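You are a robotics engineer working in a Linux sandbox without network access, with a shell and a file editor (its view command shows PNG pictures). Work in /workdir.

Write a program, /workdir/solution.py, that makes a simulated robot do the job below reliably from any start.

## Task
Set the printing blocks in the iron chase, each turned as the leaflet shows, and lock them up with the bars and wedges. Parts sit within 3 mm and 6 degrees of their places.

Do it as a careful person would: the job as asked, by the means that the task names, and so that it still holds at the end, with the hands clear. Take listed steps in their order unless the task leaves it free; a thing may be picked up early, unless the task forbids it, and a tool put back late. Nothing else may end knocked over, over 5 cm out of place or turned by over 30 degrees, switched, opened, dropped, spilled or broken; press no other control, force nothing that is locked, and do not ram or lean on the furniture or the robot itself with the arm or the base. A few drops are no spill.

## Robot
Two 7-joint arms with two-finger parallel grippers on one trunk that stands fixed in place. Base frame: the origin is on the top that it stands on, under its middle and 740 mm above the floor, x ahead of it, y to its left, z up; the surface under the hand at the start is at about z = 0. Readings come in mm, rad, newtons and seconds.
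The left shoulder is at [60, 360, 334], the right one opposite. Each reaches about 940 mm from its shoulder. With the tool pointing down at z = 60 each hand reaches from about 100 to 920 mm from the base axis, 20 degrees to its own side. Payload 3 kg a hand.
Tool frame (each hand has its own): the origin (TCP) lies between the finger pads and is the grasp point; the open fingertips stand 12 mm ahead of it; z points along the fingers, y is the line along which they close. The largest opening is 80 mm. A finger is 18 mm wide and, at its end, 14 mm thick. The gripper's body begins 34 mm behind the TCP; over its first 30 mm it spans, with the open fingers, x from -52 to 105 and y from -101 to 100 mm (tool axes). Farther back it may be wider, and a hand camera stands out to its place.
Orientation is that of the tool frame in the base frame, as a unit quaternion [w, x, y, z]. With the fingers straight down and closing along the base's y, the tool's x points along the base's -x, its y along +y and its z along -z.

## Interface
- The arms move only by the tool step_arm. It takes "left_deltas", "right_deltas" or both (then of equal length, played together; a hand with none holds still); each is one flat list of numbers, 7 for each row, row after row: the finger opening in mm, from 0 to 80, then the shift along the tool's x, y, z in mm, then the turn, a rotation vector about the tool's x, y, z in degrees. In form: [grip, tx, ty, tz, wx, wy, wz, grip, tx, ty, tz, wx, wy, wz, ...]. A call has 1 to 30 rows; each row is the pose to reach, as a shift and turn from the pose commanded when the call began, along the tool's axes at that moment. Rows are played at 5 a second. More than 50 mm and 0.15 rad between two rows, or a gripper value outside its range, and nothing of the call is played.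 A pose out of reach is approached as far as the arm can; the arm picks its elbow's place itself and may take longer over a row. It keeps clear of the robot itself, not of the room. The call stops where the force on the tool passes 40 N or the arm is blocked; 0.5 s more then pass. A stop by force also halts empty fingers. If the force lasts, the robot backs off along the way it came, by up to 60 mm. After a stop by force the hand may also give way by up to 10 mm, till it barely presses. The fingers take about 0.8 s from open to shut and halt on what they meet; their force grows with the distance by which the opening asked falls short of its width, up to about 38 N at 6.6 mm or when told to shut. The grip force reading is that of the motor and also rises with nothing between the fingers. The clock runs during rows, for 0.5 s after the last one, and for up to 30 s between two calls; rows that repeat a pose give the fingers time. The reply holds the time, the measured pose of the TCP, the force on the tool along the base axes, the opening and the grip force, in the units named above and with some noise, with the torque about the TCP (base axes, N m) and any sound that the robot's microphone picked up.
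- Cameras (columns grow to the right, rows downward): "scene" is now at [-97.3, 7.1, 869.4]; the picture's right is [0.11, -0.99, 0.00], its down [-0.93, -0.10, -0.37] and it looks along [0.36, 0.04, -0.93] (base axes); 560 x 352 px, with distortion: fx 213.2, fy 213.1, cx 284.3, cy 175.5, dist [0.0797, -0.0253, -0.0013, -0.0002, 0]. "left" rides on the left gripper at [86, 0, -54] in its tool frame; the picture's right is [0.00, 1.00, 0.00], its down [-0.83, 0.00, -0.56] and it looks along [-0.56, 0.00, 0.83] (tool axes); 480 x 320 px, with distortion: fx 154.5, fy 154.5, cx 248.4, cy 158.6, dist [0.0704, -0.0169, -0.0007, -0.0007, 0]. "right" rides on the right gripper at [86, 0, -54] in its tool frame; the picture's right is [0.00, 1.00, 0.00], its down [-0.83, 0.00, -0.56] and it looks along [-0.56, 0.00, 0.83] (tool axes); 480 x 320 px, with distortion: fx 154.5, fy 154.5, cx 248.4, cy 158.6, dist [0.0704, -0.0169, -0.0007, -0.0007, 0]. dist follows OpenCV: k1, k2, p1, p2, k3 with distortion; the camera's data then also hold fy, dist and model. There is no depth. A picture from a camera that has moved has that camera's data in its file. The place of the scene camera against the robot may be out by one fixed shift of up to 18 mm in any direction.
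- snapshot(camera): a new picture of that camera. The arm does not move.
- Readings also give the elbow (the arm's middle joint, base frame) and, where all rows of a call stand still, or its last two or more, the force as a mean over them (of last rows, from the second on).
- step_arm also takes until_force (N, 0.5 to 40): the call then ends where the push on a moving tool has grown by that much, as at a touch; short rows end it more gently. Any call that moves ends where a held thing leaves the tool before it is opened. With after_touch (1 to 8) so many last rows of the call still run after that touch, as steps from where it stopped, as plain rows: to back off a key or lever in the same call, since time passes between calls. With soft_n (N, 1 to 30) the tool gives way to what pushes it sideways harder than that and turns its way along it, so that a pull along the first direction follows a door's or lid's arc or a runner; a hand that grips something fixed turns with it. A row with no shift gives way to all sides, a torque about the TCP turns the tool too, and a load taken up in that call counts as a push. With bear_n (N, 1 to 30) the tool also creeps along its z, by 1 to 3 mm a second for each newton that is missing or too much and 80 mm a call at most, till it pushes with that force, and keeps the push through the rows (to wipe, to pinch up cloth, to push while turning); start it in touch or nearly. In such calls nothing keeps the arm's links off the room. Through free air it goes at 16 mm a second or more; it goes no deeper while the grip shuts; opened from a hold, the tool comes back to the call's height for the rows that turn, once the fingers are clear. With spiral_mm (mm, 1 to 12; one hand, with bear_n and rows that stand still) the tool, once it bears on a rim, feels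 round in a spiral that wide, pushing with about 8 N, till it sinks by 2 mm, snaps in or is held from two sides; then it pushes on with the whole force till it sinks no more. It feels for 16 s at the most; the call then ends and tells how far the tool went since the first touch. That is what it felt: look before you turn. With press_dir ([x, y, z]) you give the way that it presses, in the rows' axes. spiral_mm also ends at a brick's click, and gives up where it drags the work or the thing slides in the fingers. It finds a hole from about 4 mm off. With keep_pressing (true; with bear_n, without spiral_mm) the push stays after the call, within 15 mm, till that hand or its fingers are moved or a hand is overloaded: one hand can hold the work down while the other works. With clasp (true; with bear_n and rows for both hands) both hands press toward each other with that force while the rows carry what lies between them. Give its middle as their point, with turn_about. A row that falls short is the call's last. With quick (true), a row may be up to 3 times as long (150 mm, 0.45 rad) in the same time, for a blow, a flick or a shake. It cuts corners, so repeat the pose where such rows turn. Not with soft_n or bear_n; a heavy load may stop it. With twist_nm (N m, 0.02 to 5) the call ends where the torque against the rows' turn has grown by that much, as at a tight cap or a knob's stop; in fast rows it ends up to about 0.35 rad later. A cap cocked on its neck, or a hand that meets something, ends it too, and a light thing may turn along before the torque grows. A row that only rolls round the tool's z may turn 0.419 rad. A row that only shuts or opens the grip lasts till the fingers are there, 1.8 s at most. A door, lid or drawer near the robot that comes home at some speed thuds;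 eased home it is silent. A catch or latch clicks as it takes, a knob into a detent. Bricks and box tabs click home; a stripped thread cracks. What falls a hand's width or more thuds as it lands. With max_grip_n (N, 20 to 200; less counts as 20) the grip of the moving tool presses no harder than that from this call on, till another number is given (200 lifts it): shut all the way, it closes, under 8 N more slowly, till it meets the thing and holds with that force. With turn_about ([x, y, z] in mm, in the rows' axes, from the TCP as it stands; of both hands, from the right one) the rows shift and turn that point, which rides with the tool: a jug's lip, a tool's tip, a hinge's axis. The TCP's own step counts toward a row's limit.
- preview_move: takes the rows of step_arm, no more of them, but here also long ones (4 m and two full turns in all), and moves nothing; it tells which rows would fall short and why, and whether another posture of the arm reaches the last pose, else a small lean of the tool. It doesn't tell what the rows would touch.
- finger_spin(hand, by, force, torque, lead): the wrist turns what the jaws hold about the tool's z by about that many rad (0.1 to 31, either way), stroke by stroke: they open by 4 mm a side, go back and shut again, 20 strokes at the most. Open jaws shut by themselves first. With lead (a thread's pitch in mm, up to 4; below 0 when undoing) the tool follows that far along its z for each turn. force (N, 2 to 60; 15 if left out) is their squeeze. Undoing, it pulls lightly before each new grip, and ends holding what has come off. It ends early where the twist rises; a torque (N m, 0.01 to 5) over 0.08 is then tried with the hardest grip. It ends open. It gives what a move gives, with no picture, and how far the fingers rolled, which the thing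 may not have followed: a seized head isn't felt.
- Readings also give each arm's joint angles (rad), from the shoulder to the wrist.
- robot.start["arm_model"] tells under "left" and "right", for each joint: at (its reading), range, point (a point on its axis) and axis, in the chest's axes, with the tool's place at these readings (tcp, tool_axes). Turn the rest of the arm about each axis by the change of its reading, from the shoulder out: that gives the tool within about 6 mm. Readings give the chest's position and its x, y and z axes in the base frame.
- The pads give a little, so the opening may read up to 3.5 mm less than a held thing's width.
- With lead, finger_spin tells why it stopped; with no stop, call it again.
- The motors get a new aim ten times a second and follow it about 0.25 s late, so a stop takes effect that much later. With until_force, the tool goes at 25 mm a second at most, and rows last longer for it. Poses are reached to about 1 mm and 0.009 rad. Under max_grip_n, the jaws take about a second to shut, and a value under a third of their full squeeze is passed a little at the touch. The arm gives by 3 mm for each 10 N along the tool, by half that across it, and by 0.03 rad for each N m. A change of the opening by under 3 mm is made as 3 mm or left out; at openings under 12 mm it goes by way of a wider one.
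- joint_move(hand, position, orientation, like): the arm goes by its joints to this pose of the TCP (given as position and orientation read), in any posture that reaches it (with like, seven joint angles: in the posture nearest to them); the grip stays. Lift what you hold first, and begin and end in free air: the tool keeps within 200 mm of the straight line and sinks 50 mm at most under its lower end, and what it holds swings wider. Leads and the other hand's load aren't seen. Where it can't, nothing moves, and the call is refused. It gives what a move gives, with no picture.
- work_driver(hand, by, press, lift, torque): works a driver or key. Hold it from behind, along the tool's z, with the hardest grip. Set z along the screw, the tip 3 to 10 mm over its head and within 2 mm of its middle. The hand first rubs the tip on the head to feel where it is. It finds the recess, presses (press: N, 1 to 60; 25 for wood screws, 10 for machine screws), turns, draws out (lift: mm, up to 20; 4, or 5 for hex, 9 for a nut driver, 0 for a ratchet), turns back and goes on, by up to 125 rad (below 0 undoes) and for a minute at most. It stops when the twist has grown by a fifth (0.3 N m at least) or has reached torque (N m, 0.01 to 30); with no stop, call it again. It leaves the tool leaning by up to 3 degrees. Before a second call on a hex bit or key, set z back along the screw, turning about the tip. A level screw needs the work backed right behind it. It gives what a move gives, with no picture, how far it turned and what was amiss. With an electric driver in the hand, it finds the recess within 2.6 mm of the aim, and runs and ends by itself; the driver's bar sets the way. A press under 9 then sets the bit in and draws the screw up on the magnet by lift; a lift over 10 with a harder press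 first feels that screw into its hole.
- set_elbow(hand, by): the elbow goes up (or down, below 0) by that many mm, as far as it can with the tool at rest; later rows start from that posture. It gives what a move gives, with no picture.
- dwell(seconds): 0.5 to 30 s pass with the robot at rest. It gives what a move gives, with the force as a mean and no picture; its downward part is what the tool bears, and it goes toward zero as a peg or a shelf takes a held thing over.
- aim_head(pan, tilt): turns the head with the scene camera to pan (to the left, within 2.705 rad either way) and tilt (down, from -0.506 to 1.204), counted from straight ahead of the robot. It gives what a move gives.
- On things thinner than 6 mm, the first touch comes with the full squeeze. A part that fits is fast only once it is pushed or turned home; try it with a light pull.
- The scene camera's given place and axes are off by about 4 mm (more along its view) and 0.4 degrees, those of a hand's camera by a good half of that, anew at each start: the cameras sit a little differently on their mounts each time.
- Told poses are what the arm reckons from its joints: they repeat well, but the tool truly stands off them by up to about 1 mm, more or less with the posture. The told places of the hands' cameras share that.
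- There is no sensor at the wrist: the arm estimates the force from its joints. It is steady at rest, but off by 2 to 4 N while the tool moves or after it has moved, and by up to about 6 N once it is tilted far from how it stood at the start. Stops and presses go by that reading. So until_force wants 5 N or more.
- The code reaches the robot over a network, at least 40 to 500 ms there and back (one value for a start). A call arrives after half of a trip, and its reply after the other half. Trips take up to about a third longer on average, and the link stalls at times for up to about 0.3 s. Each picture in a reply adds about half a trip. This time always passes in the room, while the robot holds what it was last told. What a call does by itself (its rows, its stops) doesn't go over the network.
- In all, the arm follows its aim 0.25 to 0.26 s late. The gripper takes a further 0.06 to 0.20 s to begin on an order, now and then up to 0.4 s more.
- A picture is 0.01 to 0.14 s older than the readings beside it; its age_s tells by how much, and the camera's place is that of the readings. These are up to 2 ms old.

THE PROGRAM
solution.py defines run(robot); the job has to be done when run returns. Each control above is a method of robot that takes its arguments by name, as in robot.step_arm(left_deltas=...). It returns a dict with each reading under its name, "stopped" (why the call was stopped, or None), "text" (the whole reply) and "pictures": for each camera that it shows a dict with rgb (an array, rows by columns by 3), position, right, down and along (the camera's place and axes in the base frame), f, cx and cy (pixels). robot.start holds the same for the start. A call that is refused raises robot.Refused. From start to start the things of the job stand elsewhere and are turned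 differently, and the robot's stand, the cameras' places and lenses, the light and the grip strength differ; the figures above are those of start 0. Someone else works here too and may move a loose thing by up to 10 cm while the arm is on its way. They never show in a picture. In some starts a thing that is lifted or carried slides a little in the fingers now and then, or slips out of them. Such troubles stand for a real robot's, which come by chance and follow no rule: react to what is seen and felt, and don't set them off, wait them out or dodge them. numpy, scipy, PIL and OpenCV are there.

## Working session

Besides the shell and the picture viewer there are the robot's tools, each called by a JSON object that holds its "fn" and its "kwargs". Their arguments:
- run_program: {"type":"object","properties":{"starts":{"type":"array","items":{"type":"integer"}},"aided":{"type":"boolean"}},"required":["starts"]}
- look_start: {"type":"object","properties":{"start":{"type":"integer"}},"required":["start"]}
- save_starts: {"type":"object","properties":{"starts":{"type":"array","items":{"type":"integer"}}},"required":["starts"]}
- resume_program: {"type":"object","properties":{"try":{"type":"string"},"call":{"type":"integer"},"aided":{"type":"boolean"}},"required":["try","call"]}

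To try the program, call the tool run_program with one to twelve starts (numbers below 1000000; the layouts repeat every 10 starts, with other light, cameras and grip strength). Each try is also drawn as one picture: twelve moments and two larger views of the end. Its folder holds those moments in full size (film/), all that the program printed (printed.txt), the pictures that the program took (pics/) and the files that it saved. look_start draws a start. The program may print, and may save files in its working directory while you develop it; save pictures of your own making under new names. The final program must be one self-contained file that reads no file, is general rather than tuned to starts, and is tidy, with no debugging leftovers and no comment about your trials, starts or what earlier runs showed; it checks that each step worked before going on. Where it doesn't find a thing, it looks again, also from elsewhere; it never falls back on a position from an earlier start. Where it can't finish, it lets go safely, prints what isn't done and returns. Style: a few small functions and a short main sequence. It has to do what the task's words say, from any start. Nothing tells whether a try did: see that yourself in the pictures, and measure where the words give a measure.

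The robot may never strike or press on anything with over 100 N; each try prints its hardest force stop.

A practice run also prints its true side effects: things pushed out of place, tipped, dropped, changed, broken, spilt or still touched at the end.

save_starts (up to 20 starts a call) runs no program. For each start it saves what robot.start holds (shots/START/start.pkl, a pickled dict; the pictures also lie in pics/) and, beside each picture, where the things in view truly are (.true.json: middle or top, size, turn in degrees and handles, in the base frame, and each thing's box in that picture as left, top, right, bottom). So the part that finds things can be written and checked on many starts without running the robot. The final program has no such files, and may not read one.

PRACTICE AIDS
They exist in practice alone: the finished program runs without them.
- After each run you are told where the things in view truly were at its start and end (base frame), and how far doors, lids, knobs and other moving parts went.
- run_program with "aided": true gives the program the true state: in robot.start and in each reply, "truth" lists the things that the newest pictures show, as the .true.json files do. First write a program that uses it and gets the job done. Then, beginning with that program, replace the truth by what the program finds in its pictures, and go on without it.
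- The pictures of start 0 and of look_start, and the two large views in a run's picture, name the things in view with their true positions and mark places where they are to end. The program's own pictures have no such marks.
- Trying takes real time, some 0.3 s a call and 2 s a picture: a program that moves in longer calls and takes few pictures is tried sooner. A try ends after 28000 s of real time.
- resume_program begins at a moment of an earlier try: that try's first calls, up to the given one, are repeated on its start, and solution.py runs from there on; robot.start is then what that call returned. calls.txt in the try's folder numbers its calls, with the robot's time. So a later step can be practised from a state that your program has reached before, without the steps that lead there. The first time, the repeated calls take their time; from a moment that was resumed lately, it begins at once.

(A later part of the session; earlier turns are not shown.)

{"fn": "run_program", "kwargs": {"starts": [2], "aided": true}}

```text
start 2: the program ran to its end; ended at 295 s after 150 calls; force stops 1, the hardest at 40 N; side effects: none; picture: runs/007_start2/film.png
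truly, at the start (base frame, mm): green leaf block middle [454.0, -47.0, 14.0], turned 128.0 degrees; red petal block middle [224.0, -284.0, 14.0], turned -80.0 degrees; red petal block middle [159.0, 22.0, 14.0], turned 150.0 degrees; green leaf block middle [337.0, -168.0, 14.0], turned -103.0 degrees; purple ring block middle [152.0, -97.0, 14.0], turned -151.0 degrees; red petal block middle [240.0, 334.0, 14.0], turned -105.0 degrees; red petal block middle [77.0, -178.0, 14.0], turned 32.0 degrees; purple ring block middle [192.0, 141.0, 14.0], turned 121.0 degrees; blue wave block middle [-2.0, 205.0, 14.0], turned -144.0 degrees; blue wave block middle [203.0, -202.0, 14.0], turned 170.0 degrees; blue wave block middle [279.0, -360.0, 14.0], turned -105.0 degrees; blue wave block middle [223.0, 447.0, 14.0], turned 69.0 degrees; short locking bar middle [467.0, -194.0, 7.0], turned -99.0 degrees; long locking bar middle [399.0, 291.0, 7.0], turned 72.0 degrees; brown wedge middle [424.0, -480.0, 13.0], turned -8.0 degrees; brown wedge middle [306.0, -244.0, 13.0], turned 14.0 degrees
truly, at the end (base frame, mm): green leaf block middle [454.0, -47.0, 14.0], turned 128.0 degrees; red petal block middle [224.0, -284.0, 14.0], turned -80.0 degrees; red petal block middle [159.0, 22.0, 14.0], turned 150.0 degrees; green leaf block middle [337.0, -168.0, 14.0], turned -103.0 degrees; purple ring block middle [152.0, -97.0, 14.0], turned -151.0 degrees; red petal block middle [240.0, 334.0, 14.0], turned -105.0 degrees; red petal block middle [77.0, -178.0, 14.0], turned 32.0 degrees; purple ring block middle [192.0, 141.0, 14.0], turned 121.0 degrees; blue wave block middle [-2.0, 205.0, 14.0], turned -144.0 degrees; blue wave block middle [203.0, -202.0, 14.0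], turned 170.0 degrees; blue wave block middle [279.0, -360.0, 14.0], turned -105.0 degrees; blue wave block middle [223.0, 447.0, 14.0], turned 69.0 degrees; short locking bar middle [467.0, -194.0, 7.0], turned -99.0 degrees; long locking bar middle [399.0, 291.0, 7.0], turned 72.0 degrees; brown wedge middle [424.0, -480.0, 13.0], turned -8.0 degrees; brown wedge middle [306.0, -244.0, 13.0], turned 14.0 degrees
survey 100.0 74.17149662971497 17 Counter()
left [ 0.14 -0.25 -1.77 -0.05  0.04  0.  ] [306.35 -10.33] -0.1238535244175121
right [ 0.31 -0.23 -0.7   0.11 -0.24  0.  ] [306.55  -9.37] -0.12966806849283796
left floor 0 0 [ 9.7 -2.1  6.1  6.   6.1 21.7]
left floor 50 -80 [ 9.9 -2.5  6.2  8.9  6.2 21.1]
left rim 50 -119 [21.   0.7 18.2  8.4 18.2 23.9]
left rim 96 -80 [20.7 -0.5 18.2  6.5 18.2 18.7]
left table -20 -155 [ 4.3 -2.2  0.1  6.3  0.1 16.6]
right floor 0 0 [ 8.6  2.2  6.2 10.9  6.1 25.1]
right floor 50 -80 [ 8.9  0.   6.3  9.3  6.3 27.2]
right rim 50 -119 [20.7  0.8 18.1  9.8 18.1 26.6]
right rim 96 -80 [21.5  1.7 18.1  9.5 18.1 25.3]
right table -20 -155 [ 4.7  0.6  0.5  0.1  0.4 12.7]
```

```bash
cd /workdir && cat dev/build.sh && cat dev/p1_geometry.py && cat dev/p2_vision.py
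```

```text
cd /workdir/dev; cat p1_geometry.py p2_vision.py p3_arm.py p4_cell.py "$@" > ../solution.py; python -m py_compile ../solution.py && wc -l ../solution.py
"""Sets the printing blocks in the chase as the leaflet shows and locks them up.

Lengths are in mm, angles of frames in degrees, joint angles in rad. Poses are 4 x 4 matrices.
"""
from collections import Counter
from itertools import combinations, product

import cv2
import numpy as np
from scipy import ndimage
from scipy.sparse.csgraph import dijkstra
from scipy.spatial.transform import Rotation

inv = np.linalg.inv
RNG = np.random.default_rng(0)


class Trouble(Exception):
    """A step did not work out."""


# ---------------------------------------------------------------- geometry

def frame(x=0, y=0, z=0, yaw=0, pitch=0, roll=0):
    """A pose, or a stack of poses if arrays are given."""
    v = np.stack(np.broadcast_arrays(x, y, z, yaw, pitch, roll), -1).astype(float)
    pose = np.zeros(v.shape[:-1] + (4, 4))
    pose[..., :3, :3] = Rotation.from_euler("ZYX", v[..., 3:], degrees=True).as_matrix()
    pose[..., :3, 3], pose[..., 3, 3] = v[..., :3], 1
    return pose


def apply(pose, points):
    return np.asarray(points, float) @ np.swapaxes(pose[..., :3, :3], -1, -2) + pose[..., None, :3, 3]


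def heading(pose):
    return np.degrees(np.arctan2(pose[1, 0], pose[0, 0]))


def difference(a, b):
    """The shift and the rotation vector from pose a to pose b, in a's axes."""
    step = inv(a) @ b
    return step[:3, 3], Rotation.from_matrix(step[:3, :3]).as_rotvec(degrees=True)


def close(a, b, mm, degrees):
    shift, turn = difference(a, b)
    return np.linalg.norm(shift) <= mm and np.linalg.norm(turn) <= degrees


def grid(*axes):
    return np.stack(np.meshgrid(*axes, indexing="ij"), -1).reshape(-1, len(axes)).astype(float)


class Box:
    def __init__(self, pose, size):
        self.pose, self.half = pose, np.array(size) / 2

    def distance(self, points):
        out = np.abs((points - self.pose[:3, 3]) @ self.pose[:3, :3]) - self.half
        return np.linalg.norm(np.maximum(out, 0), axis=-1) + np.minimum(out.max(-1), 0)

    def hides(self, eye, points, margin):
        """Whether the box, grown by the margin, lies between the eye and each point."""
        eye, points = apply(inv(self.pose), [eye]), apply(inv(self.pose), points)
        cuts = (np.array([[[-1]], [[1]]]) * (self.half + margin) - eye) / (points - eye + 1e-9)
        enter, leave = cuts.min(0).max(1), cuts.max(0).min(1)
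        return (enter < leave) & (enter < 1) & (leave > 0)


DOWN = frame(pitch=180)


# ---------------------------------------------------------------- the job

# The chase's frame lies on the table under its middle, x to the far side and y to the left.
INNER, OUTER = np.array([175.5, 221]) / 2, np.array([210, 255]) / 2
FLOOR, RIM = 5.4, 17.4
NOTCH_WIDTH, NOTCH_DEPTH = 31, 5.5
NEAR_NOTCHES, RIGHT_NOTCH = (65.0, -25.6), 19.7
LEAFLETS, LEAFLET_LEAN = ((422, 302), (303, 264)), 29

BLOCKS = ("leaf", "petal", "ring", "wave")
SIZES = {"short bar": (134, 14, 14), "long bar": (218, 14, 14), "wedge": (30, 30, 25), **dict.fromkeys(BLOCKS, (45, 45, 28))}
SAME_AFTER = {"leaf": 90, "petal": 360, "ring": 90, "wave": 360, "short bar": 180, "long bar": 180, "wedge": 90}
# The ranges of hue and warmth that a part's top shows.
TINTS = {"leaf": ((-1, -.3), (.1, 1)), "petal": ((.17, .8), (.25, 1.3)), "ring": ((.18, .7), (-.2, .45)),
         "wave": ((-.05, .17), (-.35, .35)), "wedge": ((-.01, .2), (.25, 1.1)),
         "short bar": ((-.25, .02), (.17, 1.1)), "long bar": ((-.25, .02), (.17, 1.1))}

# The leaflet's rows, from the far one on, each from the left: kind and turn.
PATTERN = [[("leaf", 0), ("petal", 180), ("petal", 90), ("leaf", 0)],
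           [("ring", 0), ("petal", -90), ("petal", 0), ("ring", 0)],
           [("wave", 0), ("wave", 0), ("wave", 0), ("wave", 0)]]


class Part(Box):
    def __init__(self, kind, pose):
        super().__init__(pose, SIZES[kind])
        self.kind, self.rating = kind, 0

    def poses_alike(self):
        return self.pose @ frame(yaw=np.arange(0, 360, SAME_AFTER[self.kind]))

    def nearest_alike(self, pose):
        """Of the poses that look the same as this part's, the one that is turned least from the given one."""
        return max(self.poses_alike(), key=lambda alike: alike[:3, 0] @ pose[:3, 0])


def places():
    """Every part at its place in the chase's frame, in the leaflet's order."""
    far, left = INNER
    spots = [(kind, far - 22.5 - 45 * r, left - 22.5 - 45 * c, turn)
             for r, row in enumerate(PATTERN) for c, (kind, turn) in enumerate(row)]
    spots += [("short bar", far - 67.5, left - 187, 0), ("long bar", far - 142, 0, 90)]
    spots += [("wedge", far - 165, y, 0) for y in NEAR_NOTCHES] + [("wedge", RIGHT_NOTCH, left - 210.2, 90)]
    return [Part(kind, frame(x, y, FLOOR + SIZES[kind][2] / 2, turn)) for kind, x, y, turn in spots]


# ---------------------------------------------------------------- pictures

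class View:
    """A hand camera's picture, with what the gripper hides of it."""

    def __init__(self, picture, tool, opening, mount):
        self.lens, self.image, self.blurred = picture, picture["rgb"].astype(np.float32), {}
        self.tool, correction = tool, tool @ mount @ inv(tool)
        self.eye = apply(correction, [picture["position"]])[0]
        self.axes = np.array([picture["right"], picture["down"], picture["along"]]) @ correction[:3, :3].T
        self.cover = [Box(tool @ frame(z=-70), (48, 204, 72))]
        for side in (-1, 1):
            self.cover += [Box(tool @ frame(0, side * (opening / 2 + 7), 3), (18, 14, 18)),
                           Box(tool @ frame(0, side * (opening / 2 + 17), -20), (21, 20, 30))]

    def pixels(self, points):
        local = (points - self.eye) @ self.axes.T
        x, y = np.moveaxis(np.clip(local[..., :2] / np.maximum(local[..., 2:], 1), -1.75, 1.75), -1, 0)
        k1, k2, p1, p2, k3 = self.lens["dist"]
        r = np.minimum(x * x + y * y, 3.2)
        gain = 1 + r * (k1 + r * (k2 + r * k3))
        return np.stack([self.lens["cx"] + self.lens["f"] * (x * gain + 2 * p1 * x * y + p2 * (r + 2 * x * x)),
                         self.lens["cy"] + self.lens["fy"] * (y * gain + 2 * p2 * x * y + p1 * (r + 2 * y * y))], -1)

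    def colours(self, pixels, blur):
        if blur not in self.blurred:
            self.blurred[blur] = cv2.GaussianBlur(self.image, (0, 0), blur)
        at = pixels.astype(np.float32).reshape(len(pixels), -1, 2)
        found = cv2.remap(self.blurred[blur], at, None, cv2.INTER_CUBIC, borderMode=cv2.BORDER_REPLICATE)
        return np.maximum(found, 0).reshape(pixels.shape[:-1] + (3,))

    def sees(self, points, boxes=(), margin=1):
        flat = points.reshape(-1, 3)
        pixels = self.pixels(flat)
        seen = ((pixels > 2) & (pixels < np.array(self.image.shape[1::-1]) - 3)).all(1)
        for box, grow in [(b, 1.5) for b in self.cover] + [(b, margin) for b in boxes]:
            seen &= ~box.hides(self.eye, flat, grow)
        return seen.reshape(points.shape[:-1])

    def plane(self, xs, ys, z, blur):
        """The colours on a level grid, and its points."""
        points = grid(xs, ys, [z]).reshape(len(xs), len(ys), 3)
        return self.colours(self.pixels(points), blur), points

    def grain(self, point):
        """The size of a pixel at this point."""
        return max((point - self.eye) @ self.axes[2], 40) / self.lens["f"]


def tint(colours):
    """Hue (green to purple) and warmth (blue to orange); the light changes mostly the warmth."""
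    red, green, blue = np.moveaxis(np.log(colours + 8), -1, 0)
    return .8 * red + .6 * blue - 1.4 * green, .6 * red - .8 * blue + .2 * green


def coloured_like(kind, colours):
    hue, warmth = tint(colours)
    (h0, h1), (w0, w1) = TINTS[kind]
    return (h0 < hue) & (hue < h1) & (w0 < warmth) & (warmth < w1)


def ink(kind, x, y):
    """Where a block's face is inked."""
    big, small = np.maximum(abs(x), abs(y)), np.minimum(abs(x), abs(y))
    if kind == "leaf":
        leaves = big - small < 9.5 * np.sin(np.pi * np.minimum((big + small + 3) / 40, 1))
        return leaves | (np.hypot(big - 15.8, small) < 2.5)
    if kind == "ring":
        return (abs(np.hypot(x, y) - 18) < 2) | (np.hypot(big - 7.9, small) < 5.3)
    if kind == "wave":
        lower = np.hypot(x + 22.7, abs(y) - 22.5)
        radius = np.where(lower < 24.4, lower, np.hypot(x + 5, y))
        return (radius < 22.5) & (radius % 6.3 < 3.7)
    radius, off = np.hypot(x - 22.7, y - 22.7), abs(np.arctan2(22.7 - y, 22.7 - x) % (np.pi / 8) - np.pi / 16)
    along, across = radius * np.cos(off) - 34.8, radius * np.sin(off)
    return (radius < 9.9) | (radius > 12.6) & (along < 0) & (across < 6 + .19 * along) | (np.hypot(along, across) < 6)


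def face_shade(kind, points, blur):
    """How light a block's face is at these points, when blurred by so many mm."""
    x, y = np.mgrid[-32:32.1:.5, -32:32.1:.5]
    shade = np.where(np.maximum(abs(x), abs(y)) > 22.5, .1, 1. - ink(kind, x, y))
    return ndimage.map_coordinates(ndimage.gaussian_filter(shade, 2 * blur), (points[..., :2].T + 32) * 2, order=1).T


def print_rating(view, kind, pose, boxes, blur):
    """A function that rates poses of a block near this one by the likeness of its print."""
    points = grid(np.linspace(-21, 21, 20), np.linspace(-21, 21, 20), [13.5])
    points = points[view.sees(apply(pose, points), boxes)]
    if len(points) < 240:
        return None
    near = np.exp(-np.sum((points[:, None] - points) ** 2, -1) / (60 * blur ** 2))

    def detail(values):
        values = values - values @ (near / near.sum(0))
        return values / (np.linalg.norm(values, axis=-1, keepdims=True) + .05)
    wanted = detail(np.log(face_shade(kind, points * 1.02, .85 * blur * view.grain(pose[:3, 3])) + .5))
    return lambda poses: detail(np.log(view.colours(view.pixels(apply(poses, points)), blur - .6)[..., 1] + 10)) @ wanted


def chase_edges(eye):
    """The chase's outer edge, and the top and foot of the inner walls that face the eye."""
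    (x, y), half, deep = INNER, NOTCH_WIDTH / 2, NOTCH_DEPTH
    line = [(x, y), (-x, y)]
    for at in NEAR_NOTCHES:
        line += [(-x, at + half), (-x - deep, at + half), (-x - deep, at - half), (-x, at - half)]
    line += [(-x, -y), (RIGHT_NOTCH - half, -y), (RIGHT_NOTCH - half, -y - deep),
             (RIGHT_NOTCH + half, -y - deep), (RIGHT_NOTCH + half, -y), (x, -y), (x, y)]
    edges = []
    for a, b in zip(np.array(line), np.array(line[1:])):
        inward = (b - a)[::-1] * [-1, 1] / np.linalg.norm(b - a)
        if inward @ (eye[:2] - a) > .15 * eye[2]:
            edges += [(np.r_[a, z], np.r_[b, z]) for z in (FLOOR, RIM)]
    corners = np.c_[OUTER * [(1, 1), (-1, 1), (-1, -1), (1, -1), (1, 1)], np.full(5, RIM)]
    return edges + list(zip(corners, corners[1:]))


def box_edges(kind, eye):
    """The edges of a part's faces that face the eye; a wedge's tapered foot is left out."""
    corners, edges = grid(*[(-1, 1)] * 3) * (np.array(SIZES[kind]) - .4) / 2, []
    corners[::2, 2] += 5.5 * (kind == "wedge")
    for a, b in combinations(corners, 2):
        if (a != b).sum() == 1 and ((eye - a) * np.sign(a))[a == b].max() > .1 * np.linalg.norm(eye):
            edges.append((a, b))
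    return edges


def edge_rating(view, kind, pose, boxes, blur):
    """A function that rates poses near this one by the contrast along the edges that are in sight."""
    eye, pieces = apply(inv(pose), [view.eye])[0], []
    for a, b in chase_edges(eye) if kind == "chase" else box_edges(kind, eye):
        count = int(np.ceil(np.sqrt(np.linalg.norm(b - a) / 6)))
        pieces += list(np.linspace(a, b, 4 * count + 2)[1:-1].reshape(count, 4, 3))
    pieces = np.reshape(pieces, (-1, 4, 3))
    pieces = pieces[view.sees(apply(pose, pieces), boxes).all(1)]
    if len(pieces) < 6:
        return None
    pixels = view.pixels(apply(pose, pieces))
    across = (pixels[:, -1:] - pixels[:, :1])[..., ::-1] * [1, -1]
    across *= blur / (np.linalg.norm(across, axis=-1, keepdims=True) + 1e-6)
    light = view.colours(pixels, 6).mean((1, 2)) + 20

    def rate(poses):
        at = view.pixels(apply(poses, pieces.reshape(-1, 3))).reshape(len(poses), -1, 4, 2)
        step = (view.colours(at + across, blur) - view.colours(at - across, blur)).mean(2)
        contrast = np.linalg.norm(step, axis=-1) / light
        return (contrast / (contrast + .5)).mean(1)
    return rate


def climb(rate, spread, rounds, count=80):
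    """The best rated values within about this spread, and their rating."""
    tries = RNG.uniform(-1, 1, (4 * count, len(spread))) * spread
    for _ in range(rounds):
        ratings = rate(tries)
        best = tries[np.argsort(-ratings)[:count // 6]]
        mix = RNG.normal(size=(count, len(best))) / np.sqrt(len(best))
        tries = np.vstack([best[:1], best[:4].mean(0) + 1.2 * mix @ (best - best[0])])
    return best[0], ratings.max()


def fit(view, kind, pose, boxes, slack):
    """The pose that the view shows within the slack (x, y, z, yaw, pitch, roll) of this one, and its rating."""
    rating, slack = 0, np.array(slack, float)
    rater, rounds, count = (print_rating, 6, 42) if kind in BLOCKS else (edge_rating, 9, 80)
    for blur, spread in ((2.0, slack), (1.0, np.minimum(slack, 2.5))):
        rate = rater(view, kind, pose, boxes, blur)
        if not rate:
            return pose, 0
        best, rating = climb(lambda tries: rate(pose @ frame(*tries.T)), spread, rounds, count)
        pose = pose @ frame(*best)
    return pose, rating


def find_chase(view):
    """The chase's pose, and its rating, in a view from high up: it is grey where the table around it is blue."""
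    colours, points = view.plane(np.arange(90, 520, 2), np.arange(-450, 450, 2), RIM, 1)
    warmth = tint(colours)[1]
    grey = np.clip(warmth - np.median(warmth), 0, .12)
    shape = np.pad(np.ones(OUTER.astype(int), np.float32), 10)
    _, _, _, (j, i) = cv2.minMaxLoc(cv2.matchTemplate(grey, shape, cv2.TM_CCOEFF))
    x, y, _ = points[i + len(shape) // 2, j + len(shape.T) // 2]
    return fit(view, "chase", frame(x, y), (), (4, 4, 0, 6, 0, 0))


def calibrate(views, chase):
    """The correction of a camera's mount, and the chase's pose, that agree best with views from all round."""
    mount = np.eye(4)
    for blur, mm, tilt in ((2.5, 6, 0), (1.5, 2, 0), (1, .7, .3)):
        raters = [(edge_rating(view, "chase", chase, (), blur), view.tool) for view in views]

        def poses(values):
            x, y, z, pitch, roll, *place = values.T
            return mount @ frame(x, y, z, 0, pitch, roll), chase @ frame(place[0], place[1], 0, place[2])

        def rate(tries):
            mounts, chases = poses(tries)
            return np.mean([rater(tool @ inv(tool @ mounts) @ chases) for rater, tool in raters], 0)
        best, rating = climb(rate, (mm, mm, mm, tilt, tilt, mm, mm, mm / 2), 20, 120)
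        mount, chase = poses(best)
    return mount, chase, rating


def find_leaflet(views, width, length):
    """A box behind a leaflet's leaning front, which is lighter than what lies around it, and its rating."""
    def outline(grow):
        y, z = np.array([[-1, 1, 1, -1, -1], [-1, -1, 1, 1, -1]]) * [[width / 2 + grow], [length / 2 + grow]]
        corners = np.c_[0 * y, y, z + length / 2]
        return np.linspace(corners[:-1], corners[1:], 12)[1:-1].reshape(-1, 3)

    def rate(spots, reach):
        points = apply(frame(*spots.T[:2], 0, spots[:, 2], LEAFLET_LEAN), np.vstack([outline(-reach), outline(reach)]))
        light = np.log([view.colours(view.pixels(points), 1)[..., 0] + 10 for view in views])
        return np.clip(light[..., :40] - light[..., 40:], -.5, .5).mean((0, 2))
    spots = grid(np.arange(440, 640, 8), np.arange(-600, 601, 12), np.arange(-20, 21, 4))
    spot = spots[np.concatenate([rate(some, 9) for some in np.array_split(spots, 20)]).argmax()]
    best, rating = climb(lambda tries: rate(spot + tries, 4), (8, 12, 4), 8)
    x, y, yaw = spot + best
    return Box(frame(x, y, 0, yaw, LEAFLET_LEAN) @ frame(60, 0, length / 2), (120, width, length)), rating


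def guess_blocks(view, kind, xs, ys):
    """Poses on a 2 mm grid where colour and print are roughly those of a block of this kind."""
    colours, _ = view.plane(xs, ys, 28, 1)
    picture, yaws = np.log(colours[..., 1] + 10), np.arange(0, SAME_AFTER[kind], 10)
    patch = grid(np.arange(-26, 27, 2), np.arange(-26, 27, 2), [0]).reshape(27, 27, 3)
    shapes = [np.log(face_shade(kind, apply(frame(yaw=-yaw), patch), 2.5) + .5) for yaw in yaws]
    likeness = np.array([cv2.matchTemplate(picture, np.float32(shape), cv2.TM_CCOEFF_NORMED) for shape in shapes])
    best = likeness.max(0) * coloured_like(kind, cv2.blur(colours, (15, 15))[13:-13, 13:-13])
    return [frame(xs[i + 13], ys[j + 13], 14, yaws[likeness[:, i, j].argmax()])
            for i, j in np.argwhere((best == ndimage.maximum_filter(best, 15)) & (best > .56))]


def guess_wood(view, kind, xs, ys, boxes):
    """Poses on a 2 mm grid where patches have the colour and roughly the size of a bar or wedge."""
    length, width, height = SIZES[kind]
    colours, points = view.plane(xs, ys, height / 2, .7)
    wood = coloured_like(kind, colours)
    wood[wood] = view.sees(points[wood], boxes, 3)
    patches, count = ndimage.label(ndimage.binary_opening(wood, np.ones((4, 4))))
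    for patch in range(1, count + 1):
        centre, sides, turn = cv2.minAreaRect(np.float32(points[patches == patch][:, :2]))
        if .8 * length < max(sides) < length + 2.2 * height and .6 * width < min(sides) < width + 1.6 * height:
            turn += 90 * (sides[1] > sides[0])
            yield from frame(*centre, height / 2, turn + np.arange(0, 90 if kind == "wedge" else 1, 18))


def measure(view, kind, pose, boxes, slack):
    """The part that the view shows near this pose, with a rating that is above 1 where it is surely one."""
    pose, rating = fit(view, kind, pose, boxes, slack)
    part = Part(kind, pose)
    span = np.linspace(-.7, .7, 9)
    top = apply(pose, grid(span, span, [1]) * part.half)
    seen = view.sees(top, boxes)
    colours = view.colours(view.pixels(top), .7)
    coloured = seen.mean() > .5 and coloured_like(kind, colours[seen].mean(0))
    beyond = apply(pose, grid([-1, 1], [-.3, .3], [1]) * (part.half + [10, 0, 0]))
    beyond = beyond[view.sees(beyond - [0, 0, .1], boxes) & ~part.hides(view.eye, beyond + 30 * (beyond - view.eye), 2)]
    longer = "bar" in kind and len(beyond) and coloured_like(kind, view.colours(view.pixels(beyond), .7)).any()
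    part.rating = rating / (.67 if kind in BLOCKS else .25) * coloured * (not longer)
    return part


def find_parts(view, kinds, middle, reach, boxes):
    """The parts that a view shows on the table, within a reach (x, y) of a point."""
    xs, ys = (np.arange(-r, r, 2) + m for m, r in zip(middle, reach))
    found = []
    for kind in sorted(kinds, key=lambda kind: kind not in BLOCKS):
        guesses = guess_blocks(view, kind, xs, ys) if kind in BLOCKS else guess_wood(view, kind, xs, ys, boxes + found)
        parts = [measure(view, kind, pose, boxes, (5, 5, 0, 10, 0, 0)) for pose in guesses]
        found = best_apart(found + parts)
    return found


def best_apart(parts):
    """The best rated of these parts, leaving out doubtful ones and those that overlap a better one."""
    kept = []
    for part in sorted(parts, key=lambda part: (part.kind != "long bar", -part.rating)):
        inner = apply(part.pose, grid(np.linspace(-.8, .8, 15), [-.5, .5], [0]) * part.half)
        if part.rating > 1 and all(other.distance(inner).min() > 0 for other in kept):
            kept.append(part)
    return kept
```

```bash
cd /workdir && cat dev/p3_arm.py && cat dev/p4_cell.py && cat dev/touch.py
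```

```text
# ---------------------------------------------------------------- arms

def balls(radius, *axes):
    points = grid(*axes)
    return np.c_[points, np.full(len(points), radius)]


# The gripper's body, its rear box and its camera as balls (x, y, z, radius) in the tool's frame.
GRIPPER = np.vstack([balls(26, [0], np.linspace(-82, 82, 7), [-54]), balls(38, [0], np.linspace(-70, 70, 5), [-82]),
                     balls(21, [-38], [-18, 0, 18], [-52, -72]),
                     [[86, 0, -54, 26], [62, 0, -88, 20], [40, 0, -112, 22], [0, 0, -125, 62]]])


def finger_balls(opening):
    one = np.vstack([balls(4, [-6, 0, 6], [4, 12], [9, 3, -3]), balls(9, [-3, 3], [13], [-11]),
                     balls(11, [-2, 2], [17], [-24])]) + [0, opening / 2, 0, 0]
    return np.vstack([one, one * [1, -1, 1, 1]])


def load_balls(part, held):
    """Balls along the lower edges of a part that is held at this pose in the tool's frame."""
    x, y, z = part.half - 2
    ring = balls(4, np.linspace(-x, x, 2 + int(x / 7)), np.linspace(-y, y, 2 + int(y / 7)), [-z])
    return np.c_[apply(held, ring[:, :3]), ring[:, 3]]


class Chain:
    """One arm's kinematics and its links as balls."""

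    def __init__(self, model, chest):
        self.zero = np.array(model["at"])
        self.low, self.high = np.array(model["range"]).T
        self.point, self.axis = np.array(model["point"]) + chest, np.array(model["axis"])
        self.axis /= np.linalg.norm(self.axis, axis=1, keepdims=True)
        self.tool = frame(*(np.array(model["tcp"]) + chest))
        self.tool[:3, :3] = Rotation.from_matrix(np.transpose(model["tool_axes"])).as_matrix()
        self.shoulder, self.mirror = self.point[0], np.sign(self.axis[0, 2])
        shoulder, _, upper, elbow, wrist, _, flange = self.point
        fore = self.axis[4] * np.sign(self.axis[4] @ (elbow - wrist))
        plate = self.axis[5] * self.mirror
        links = [(0, shoulder + s * self.axis[1], 62) for s in (-70, 0, 70)]
        links += [(1, shoulder + t * (upper - shoulder), 66) for t in (.25, .5, .75)]
        links += [(2, elbow + s * self.axis[3], 62) for s in (-55, 0, 55)]
        links += [(4, wrist + s * fore, 62) for s in (300, 220)] + [(4, wrist + 140 * fore + 50 * plate, 56)]
        links += [(4, wrist + s * fore + 80 * plate, 48) for s in (70, 0)] + [(5, wrist, 58)]
        links += [(5, flange - s * self.tool[:3, 2], 52) for s in (60, 110)]
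        self.link, self.centre, self.radius = map(np.array, zip(*links))

    def frames(self, q):
        """For a stack of postures, how each link has moved."""
        out = np.tile(np.eye(4), (len(q), 7, 1, 1))
        turns = Rotation.from_rotvec(((q - self.zero)[..., None] * self.axis).reshape(-1, 3))
        out[..., :3, :3] = turns.as_matrix().reshape(-1, 7, 3, 3)
        out[..., :3, 3] = self.point - (out[..., :3, :3] @ self.point[..., None])[..., 0]
        for j in range(1, 7):
            out[:, j] = out[:, j - 1] @ out[:, j]
        return out

    def forward(self, q):
        return self.frames(np.atleast_2d(q))[:, 6] @ self.tool

    def balls(self, q, extra):
        """The centres and radii of the links' balls, then of the gripper's and the extra ones."""
        frames, hand = self.frames(q), np.vstack([GRIPPER, extra])
        links = apply(frames[:, self.link], self.centre[:, None])[:, :, 0]
        return (np.concatenate([links, apply(frames[:, 6] @ self.tool, hand[:, :3])], 1),
                np.r_[self.radius, hand[:, 3]])

    def solve(self, goal, q, rounds=25):
        """Postures for the goal from these first guesses, and which of them reach it."""
        for _ in range(rounds):
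            frames = self.frames(q)
            tool = frames[:, 6] @ self.tool
            axes = (frames[..., :3, :3] @ self.axis[..., None])[..., 0]
            lever = tool[:, None, :3, 3] - apply(frames, self.point[:, None])[:, :, 0]
            jacobian = np.concatenate([np.cross(axes, lever) / 300, axes], 2)
            turn = Rotation.from_matrix(goal[..., :3, :3] @ np.swapaxes(tool[:, :3, :3], 1, 2)).as_rotvec()
            miss = np.c_[(goal[..., :3, 3] - tool[:, :3, 3]) / 300, turn]
            if np.abs(miss).max() < 1e-4:
                break
            square = np.swapaxes(jacobian, 1, 2) @ jacobian + 5e-4 * np.eye(6)
            step = (jacobian @ np.linalg.solve(square, miss[..., None]))[..., 0]
            step /= np.maximum(1, np.abs(step).max(1, keepdims=True) / .5)
            q = np.clip(q + step, self.low + .07, self.high - .07)
        return q, np.linalg.norm(miss, axis=1) < 2e-3

    def guesses(self, goal):
        away = goal[:3, 3] - self.shoulder
        azimuth = np.arctan2(away[1], away[0])
        roll = (self.mirror * (azimuth - np.arctan2(-goal[0, 1], goal[1, 1])) + .8 + np.pi) % (2 * np.pi) - np.pi - .8
        return np.array([[self.mirror * azimuth - swing, .2, swing, 2.3, twist, .7, roll + whole]
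                         for swing, twist, whole in product((0, -.8, .8), (0, -1, 1), (0, -2 * np.pi * np.sign(roll)))])

    def strain(self, q):
        """How far postures are from an easy one: elbow up, wrist straight, joints off their ends."""
        room = np.minimum(q - self.low, self.high - q)
        return np.abs(q[:, 2]) * .5 + np.abs(q[:, 4]) + 6 * np.maximum(.25 - room, 0).sum(1)

    def parked(self, facing):
        """The posture with the hand high and ahead, and the shoulder's narrow side turned to a point."""
        away = facing[:2] - self.shoulder[:2]
        turn = self.mirror * ((np.arctan2(away[1], away[0]) + np.pi / 2) % np.pi - np.pi / 2)
        return np.array([turn, 0, -turn, 1.8, 0, 1.34, 0])


def robot_boxes():
    """The camera post, its head facing ahead, and the feet of both arms."""
    boxes = [Box(frame(z=22), (96, 96, 46)), Box(frame(z=65), (140, 74, 44)), Box(frame(-20, 0, 92), (220, 58, 28)),
             Box(frame(-92, 0, 485, pitch=-11.3), (74, 34, 790)), Box(frame(-130, 0, 870), (140, 120, 100))]
    for y in (360, -360):
        boxes += [Box(frame(0, y, 10), (190, 192, 20)), Box(frame(-10, y, 55), (150, 150, 110))]
        boxes += [Box(frame(60, y, z, turn), (2 * r, .83 * r, height))
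                  for z, height, r in ((30, 60, 76), (150, 300, 62)) for turn in (0, 45, 90, 135)]
    return boxes


def room(centres, radii, boxes):
    """For each set of balls, the least gap to the table and the boxes."""
    gaps = [(centres[..., 2] - radii).min(1)]
    low, high = centres.min(0) - radii[:, None], centres.max(0) + radii[:, None]
    for box in boxes:
        reach = np.abs(box.pose[:3, :3]) @ box.half + 30
        near = ((low < box.pose[:3, 3] + reach) & (high > box.pose[:3, 3] - reach)).all(1)
        if near.any():
            gaps.append((box.distance(centres[:, near]) - radii[near]).min(1))
    return np.min(gaps, 0)


def clearance(chain, q, extra, boxes, other):
    """The least gap for each posture: to the table, the boxes, the other arm's balls and the arm itself."""
    centres, radii = chain.balls(q, extra)
    gaps = [room(centres[:, 6:], radii[6:], boxes)]
    for (a, ra), (b, rb) in (((centres[:, 3:], radii[3:]), other),
                             ((centres[:, 12:], radii[12:]), (centres[:, :6], radii[:6]))):
        square = (a * a).sum(-1)[..., None] + (b * b).sum(-1)[:, None] - 2 * a @ np.swapaxes(b, 1, 2)
        gaps.append((np.sqrt(np.maximum(square, 0)) - ra[:, None] - rb).min((1, 2)))
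    return np.min(gaps, 0)


class Arm:
    """One arm's readings and moves."""

    def __init__(self, robot, hand, readings):
        self.robot, self.hand, self.readings = robot, hand, readings
        self.chain = Chain(readings["arm_model"][hand], np.array(readings["chest position"]))
        self.grip, self.mount, self.chase = 80, np.eye(4), None

    def read(self, name):
        return np.array(self.readings[f"{self.hand}_{name}"])

    def pose(self):
        pose = frame(*self.read("position"))
        pose[:3, :3] = Rotation.from_quat(self.read("orientation"), scalar_first=True).as_matrix()
        return pose

    def view(self):
        picture = self.robot.snapshot(camera=self.hand)["pictures"][self.hand]
        return View(picture, self.pose(), self.read("opening"), self.mount)

    def play(self, poses, **options):
        rows = [np.r_[self.grip, np.r_[difference(self.pose(), pose)]] for pose in poses]
        self.readings.update(self.robot.step_arm(**{f"{self.hand}_deltas": np.ravel(rows).tolist()}, **options))
        return not self.readings["stopped"]

    def move(self, *goals, speed=80, **options):
        """Moves in straight lines through the goals; False if it is stopped or falls short."""
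        poses, last = [], self.pose()
        for goal in goals:
            shift, turn = difference(last, goal)
            count = int(max(np.linalg.norm(shift) * 5 / speed, np.linalg.norm(turn) / 7)) + 1
            for share in np.arange(1, count + 1) / count:
                step = frame(*shift * share)
                step[:3, :3] = Rotation.from_rotvec(turn * share, degrees=True).as_matrix()
                poses.append(last @ step)
            last = goal
        parts = np.array_split(poses, (len(poses) + 29) // 30)
        return all(self.play(some, **options) for some in parts) and close(self.pose(), last, 6, 3)

    def set_grip(self, opening):
        self.grip = opening
        self.play([self.pose()] * 2)

    def swing(self, q):
        """Goes by the joints to this posture."""
        goal = self.chain.forward(q)[0]
        turn = Rotation.from_matrix(goal[:3, :3]).as_quat(scalar_first=True)
        try:
            self.readings.update(self.robot.joint_move(hand=self.hand, position=goal[:3, 3].tolist(),
                                                       orientation=turn.tolist(), like=q.tolist()))
        except self.robot.Refused:
            return False
        return close(self.pose(), goal, 6, 3)


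def find_route(chain, start, goal, gap):
    """Postures to go through so that straight joint moves keep clear; gap(postures) tells how clear."""
    nodes = np.array([start, goal])
    for spread in (0, 25, 70, 140):
        if spread:
            share = RNG.choice([0, 0, .25, .5, .75, 1, 1], 50)[:, None]
            between = start + share * (goal - start)
            poses = frame(*RNG.normal(0, spread, (2, 50)), RNG.uniform(20, 60 + 2 * spread, 50)) @ chain.forward(between)
            vias, _ = chain.solve(poses, between, 8)
            nodes = np.vstack([nodes, vias[gap(vias) > 15]])
        room = np.minimum(gap(nodes), 12)
        tools = chain.forward(nodes)[:, :3, 3]
        span = np.linalg.norm(tools[:, None] - tools, axis=2) + 120 * np.linalg.norm(nodes[:, None] - nodes, axis=2)
        cost, checked = span + 150, set()
        for _ in range(80):
            before = dijkstra(cost, indices=0, return_predecessors=True)[1]
            if before[1] < 0:
                break
            route = [1]
            while route[0]:
                route.insert(0, before[route[0]])
            for a, b in set(zip(route, route[1:])) - checked:
                share = np.linspace(0, 1, int(span[a, b] / 15) + 3)
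                need = np.minimum(room[a] + .1 * span[a, b] * share, room[b] + .1 * span[a, b] * (1 - share))
                if (gap(nodes[a] + share[:, None] * (nodes[b] - nodes[a])) < np.minimum(need, 12) - 2).any():
                    cost[a, b] = cost[b, a] = 0
                    break
                checked.add((a, b))
            else:
                return nodes[route[1:]]
    return None


# ---------------------------------------------------------------- the workplace

HOVER = 50
NO_LOAD = np.zeros((0, 4))


class Cell:
    """What is known of the workplace, and moves that keep clear of it."""

    def __init__(self, robot):
        self.robot, self.readings = robot, dict(robot.start)
        self.arms = [Arm(robot, hand, self.readings) for hand in ("left", "right")]
        self.chase, self.loose, self.laid, self.rim = frame(300), [], [], []
        self.fixed = robot_boxes() + [Box(frame(800, 0, 500), (100, 3000, 1000))]
        self.leaflets = [Box(frame(620, 0, 135), (280, 1600, 270))]

    def other(self, arm):
        return self.arms[arm is self.arms[0]]

    def boxes(self, but=None):
        return self.fixed + self.leaflets + self.rim + [part for part in self.loose + self.laid if part is not but]

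    def gap(self, arm, extra, boxes, rest):
        other = self.other(arm).chain.balls(rest[None], finger_balls(80))
        return lambda q: clearance(arm.chain, q, extra, boxes, other)

    def posture(self, arm, poses, extra, boxes):
        """The easiest posture at the first pose from which the arm gets clear through them all, or None."""
        poses, hand = np.array(poses), np.vstack([GRIPPER, extra])
        if room(apply(poses, hand[:, :3]), hand[:, 3], boxes).min() < 2.5:
            return None
        gap = self.gap(arm, extra, boxes, self.other(arm).chain.parked(poses[0][:3, 3]))
        q, good = arm.chain.solve(poses[0], arm.chain.guesses(poses[0]))
        first = q = q[good]
        for pose in poses:
            if len(q):
                q, good = arm.chain.solve(pose, q, 8)
                good &= gap(q) > 2.5
                first, q = first[good], q[good]
        return first[arm.chain.strain(first).argmin()] if len(q) else None

    def swing(self, arm, q, load=NO_LOAD):
        """Takes one arm to a posture, above all that may lie on the table."""
        if np.abs(q - arm.read("joint angles")).max() < .02:
            return
        boxes = self.boxes() + [Box(frame(300, 0, 17), (900, 1800, 34))]
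        extra = np.vstack([finger_balls(arm.read("opening")), load])
        gap = self.gap(arm, extra, boxes, self.other(arm).read("joint angles"))
        for _ in range(3):
            route = find_route(arm.chain, arm.read("joint angles"), q, gap)
            if route is not None and all(arm.swing(via) for via in route):
                return
        raise Trouble(f"the {arm.hand} arm finds no way")

    def travel(self, arm, q, load=NO_LOAD):
        """Parks the other arm and takes this one to a posture."""
        other = self.other(arm)
        self.swing(other, other.chain.parked(arm.chain.forward(q)[0, :3, 3]))
        self.swing(arm, q, load)

    def overview(self, y, tilt, turn=0):
        """A view from high above the table at this y, or None if no arm gets there."""
        pose = frame(340, y, 330, turn, tilt) @ DOWN
        for arm in self.arms[::1 if y > -100 else -1]:
            q = self.posture(arm, [pose], finger_balls(80), self.boxes())
            if q is not None:
                self.travel(arm, q)
                return arm.view()

    def missing(self):
        return Counter(part.kind for part in places()) - Counter(part.kind for part in self.loose + self.laid)

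    def take_in(self, view):
        """Brings the loose parts up to date from a view."""
        middle = np.clip(view.eye[1], self.chase[1, 3] - 200, self.chase[1, 3] + 200)
        kinds = {part.kind for part in self.loose} | set(self.missing())
        found = find_parts(view, kinds, (280, middle), (360, 400), self.fixed + self.leaflets + self.rim + self.laid)
        self.loose = best_apart(found + [part for part in self.loose if not gone(view, part, found, self.boxes(part))])

    def search(self, y):
        """Looks from one place after another, from near this y on, till no part is missing."""
        spots = [(self.chase[1, 3] + side, tilt, turn) for turn in (0, 35, -35)
                 for side in (0, 350, -350, 180, -180, 470, -470) for tilt in (34, 5)]
        for spot in sorted(spots, key=lambda spot: abs(spot[0] - y) + 20 * abs(spot[2])):
            if not self.missing():
                return
            view = self.overview(*spot)
            if view:
                self.take_in(view)


def gone(view, part, found, boxes):
    """Whether a view shows bare table where a part was, or the part is among the ones found."""
    top = apply(part.pose, grid([-.6, 0, .6], [-.3, .3], [1]) * part.half)
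    if view.sees(top, boxes + [other for other in found if other.distance(part.pose[:3, 3]) > 0]).all():
        return measure(view, part.kind, part.pose, boxes, (6, 6, 0, 5, 0, 0)).rating < .7
    return False


def find_the_chase(cell):
    for y, tilt in product((0, 180, -180), (34, 20)):
        view = cell.overview(y, tilt)
        chase, rating = find_chase(view) if view else (None, 0)
        if rating > .27:
            return chase
    raise Trouble("the chase is not to be seen")


def calibrate_arm(cell, arm):
    """Rolls the hand above the chase to learn how its camera sits and where the chase is for this arm."""
    away = cell.chase[:2, 3] - arm.chain.shoulder[:2]
    for shift in np.outer([0, 30, 60, -40, 90], away / np.linalg.norm(away)):
        poses = frame(*cell.chase[:2, 3] + shift, 115, np.arange(0, 360, 30)) @ DOWN
        q = next((q for q in (cell.posture(arm, [pose], finger_balls(80), cell.boxes()) for pose in poses) if q is not None), None)
        if q is None:
            continue
        views = []
        for q[6] in np.arange(-2, 2) * np.pi / 2:
            cell.travel(arm, q)
            views.append(arm.view())
        mount, chase, rating = calibrate(views, cell.chase)
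        if rating > .38:
            arm.mount, arm.chase, cell.chase = mount, chase, chase
            return
    raise Trouble(f"the {arm.hand} camera does not show the chase clearly")


def survey(cell):
    """Finds the chase, the leaflets and all parts, and calibrates both hand cameras."""
    for arm in cell.arms:
        arm.move(frame(z=max(400 - arm.pose()[2, 3], 1)) @ arm.pose(), speed=200)
    cell.readings.update(cell.robot.aim_head(pan=0, tilt=1.1))
    cell.chase = find_the_chase(cell)
    cell.fixed.append(Box(cell.chase @ frame(0, 760, 500), (2000, 100, 1000)))
    for arm in cell.arms:
        calibrate_arm(cell, arm)
    for side, (dx, dy) in product((-1, 1), np.eye(2)):
        middle, thick = side * (INNER + OUTER) / 2, OUTER - INNER
        size = (*np.where([dx, dy], thick, 2 * OUTER), RIM)
        cell.rim.append(Box(cell.chase @ frame(dx * middle[0], dy * middle[1], RIM / 2), size))
    spots = [(cell.chase[1, 3] + side, tilt) for side in (-350, 0, 350) for tilt in (34, 0)]
    views = [view for view in (cell.overview(*spot) for spot in spots) if view]
    leaflets = [find_leaflet([view for view in views if view.axes[2, 0] > .3], *size) for size in LEAFLETS]
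    if min(rating for _, rating in leaflets) > .2:
        cell.leaflets = [box for box, _ in leaflets]
    for view in views:
        cell.take_in(view)
    cell.search(cell.chase[1, 3])

import pickle,time
np.set_printoptions(precision=2,suppress=True,linewidth=150)
def run(robot):
    cell=Cell(robot); t=time.time(); survey(cell); print('survey',cell.readings['time'],time.time()-t,len(cell.loose),cell.missing())
    for a in cell.arms: print(a.hand,np.r_[difference(np.eye(4),a.mount)],a.chase[:2,3],heading(a.chase))
    for a in cell.arms:
        cell.travel(a,cell.posture(a,[a.chase@frame(40,-60,80)@DOWN],finger_balls(80),cell.boxes()))
        a.set_grip(0)
        spots=[('floor',0,0),('floor',50,-80),('rim',50,-119),('rim',96,-80)]
        spots+=[('table',x,y) for x,y in ((50,-155),(-20,-155),(130,-80),(130,0)) if min(p.distance(apply(a.chase,[[x,y,10]]))[0] for p in cell.loose)>25][:2]
        for name,x,y in spots:
            yaw=90 if y==-119 else 0; z0={'floor':5,'rim':17,'table':0}[name]
            P=lambda z:a.chase@frame(x,y,z+12,yaw*(1 if a.hand=='left' else -1))@DOWN
            if not a.move(P(50),speed=150): print('short'); continue
            a.move(P(z0+4)); out=[]
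            for dz in (4,-2,-4):
                a.move(P(z0+dz),speed=10); r=robot.dwell(seconds=.6); cell.readings.update(r); out.append((round(a.pose()[2,3]-12,2),float(a.read('contact_force')[2])))
            print(a.hand,name,x,y,np.array(out).ravel()); a.move(P(50))
        a.set_grip(80)
```

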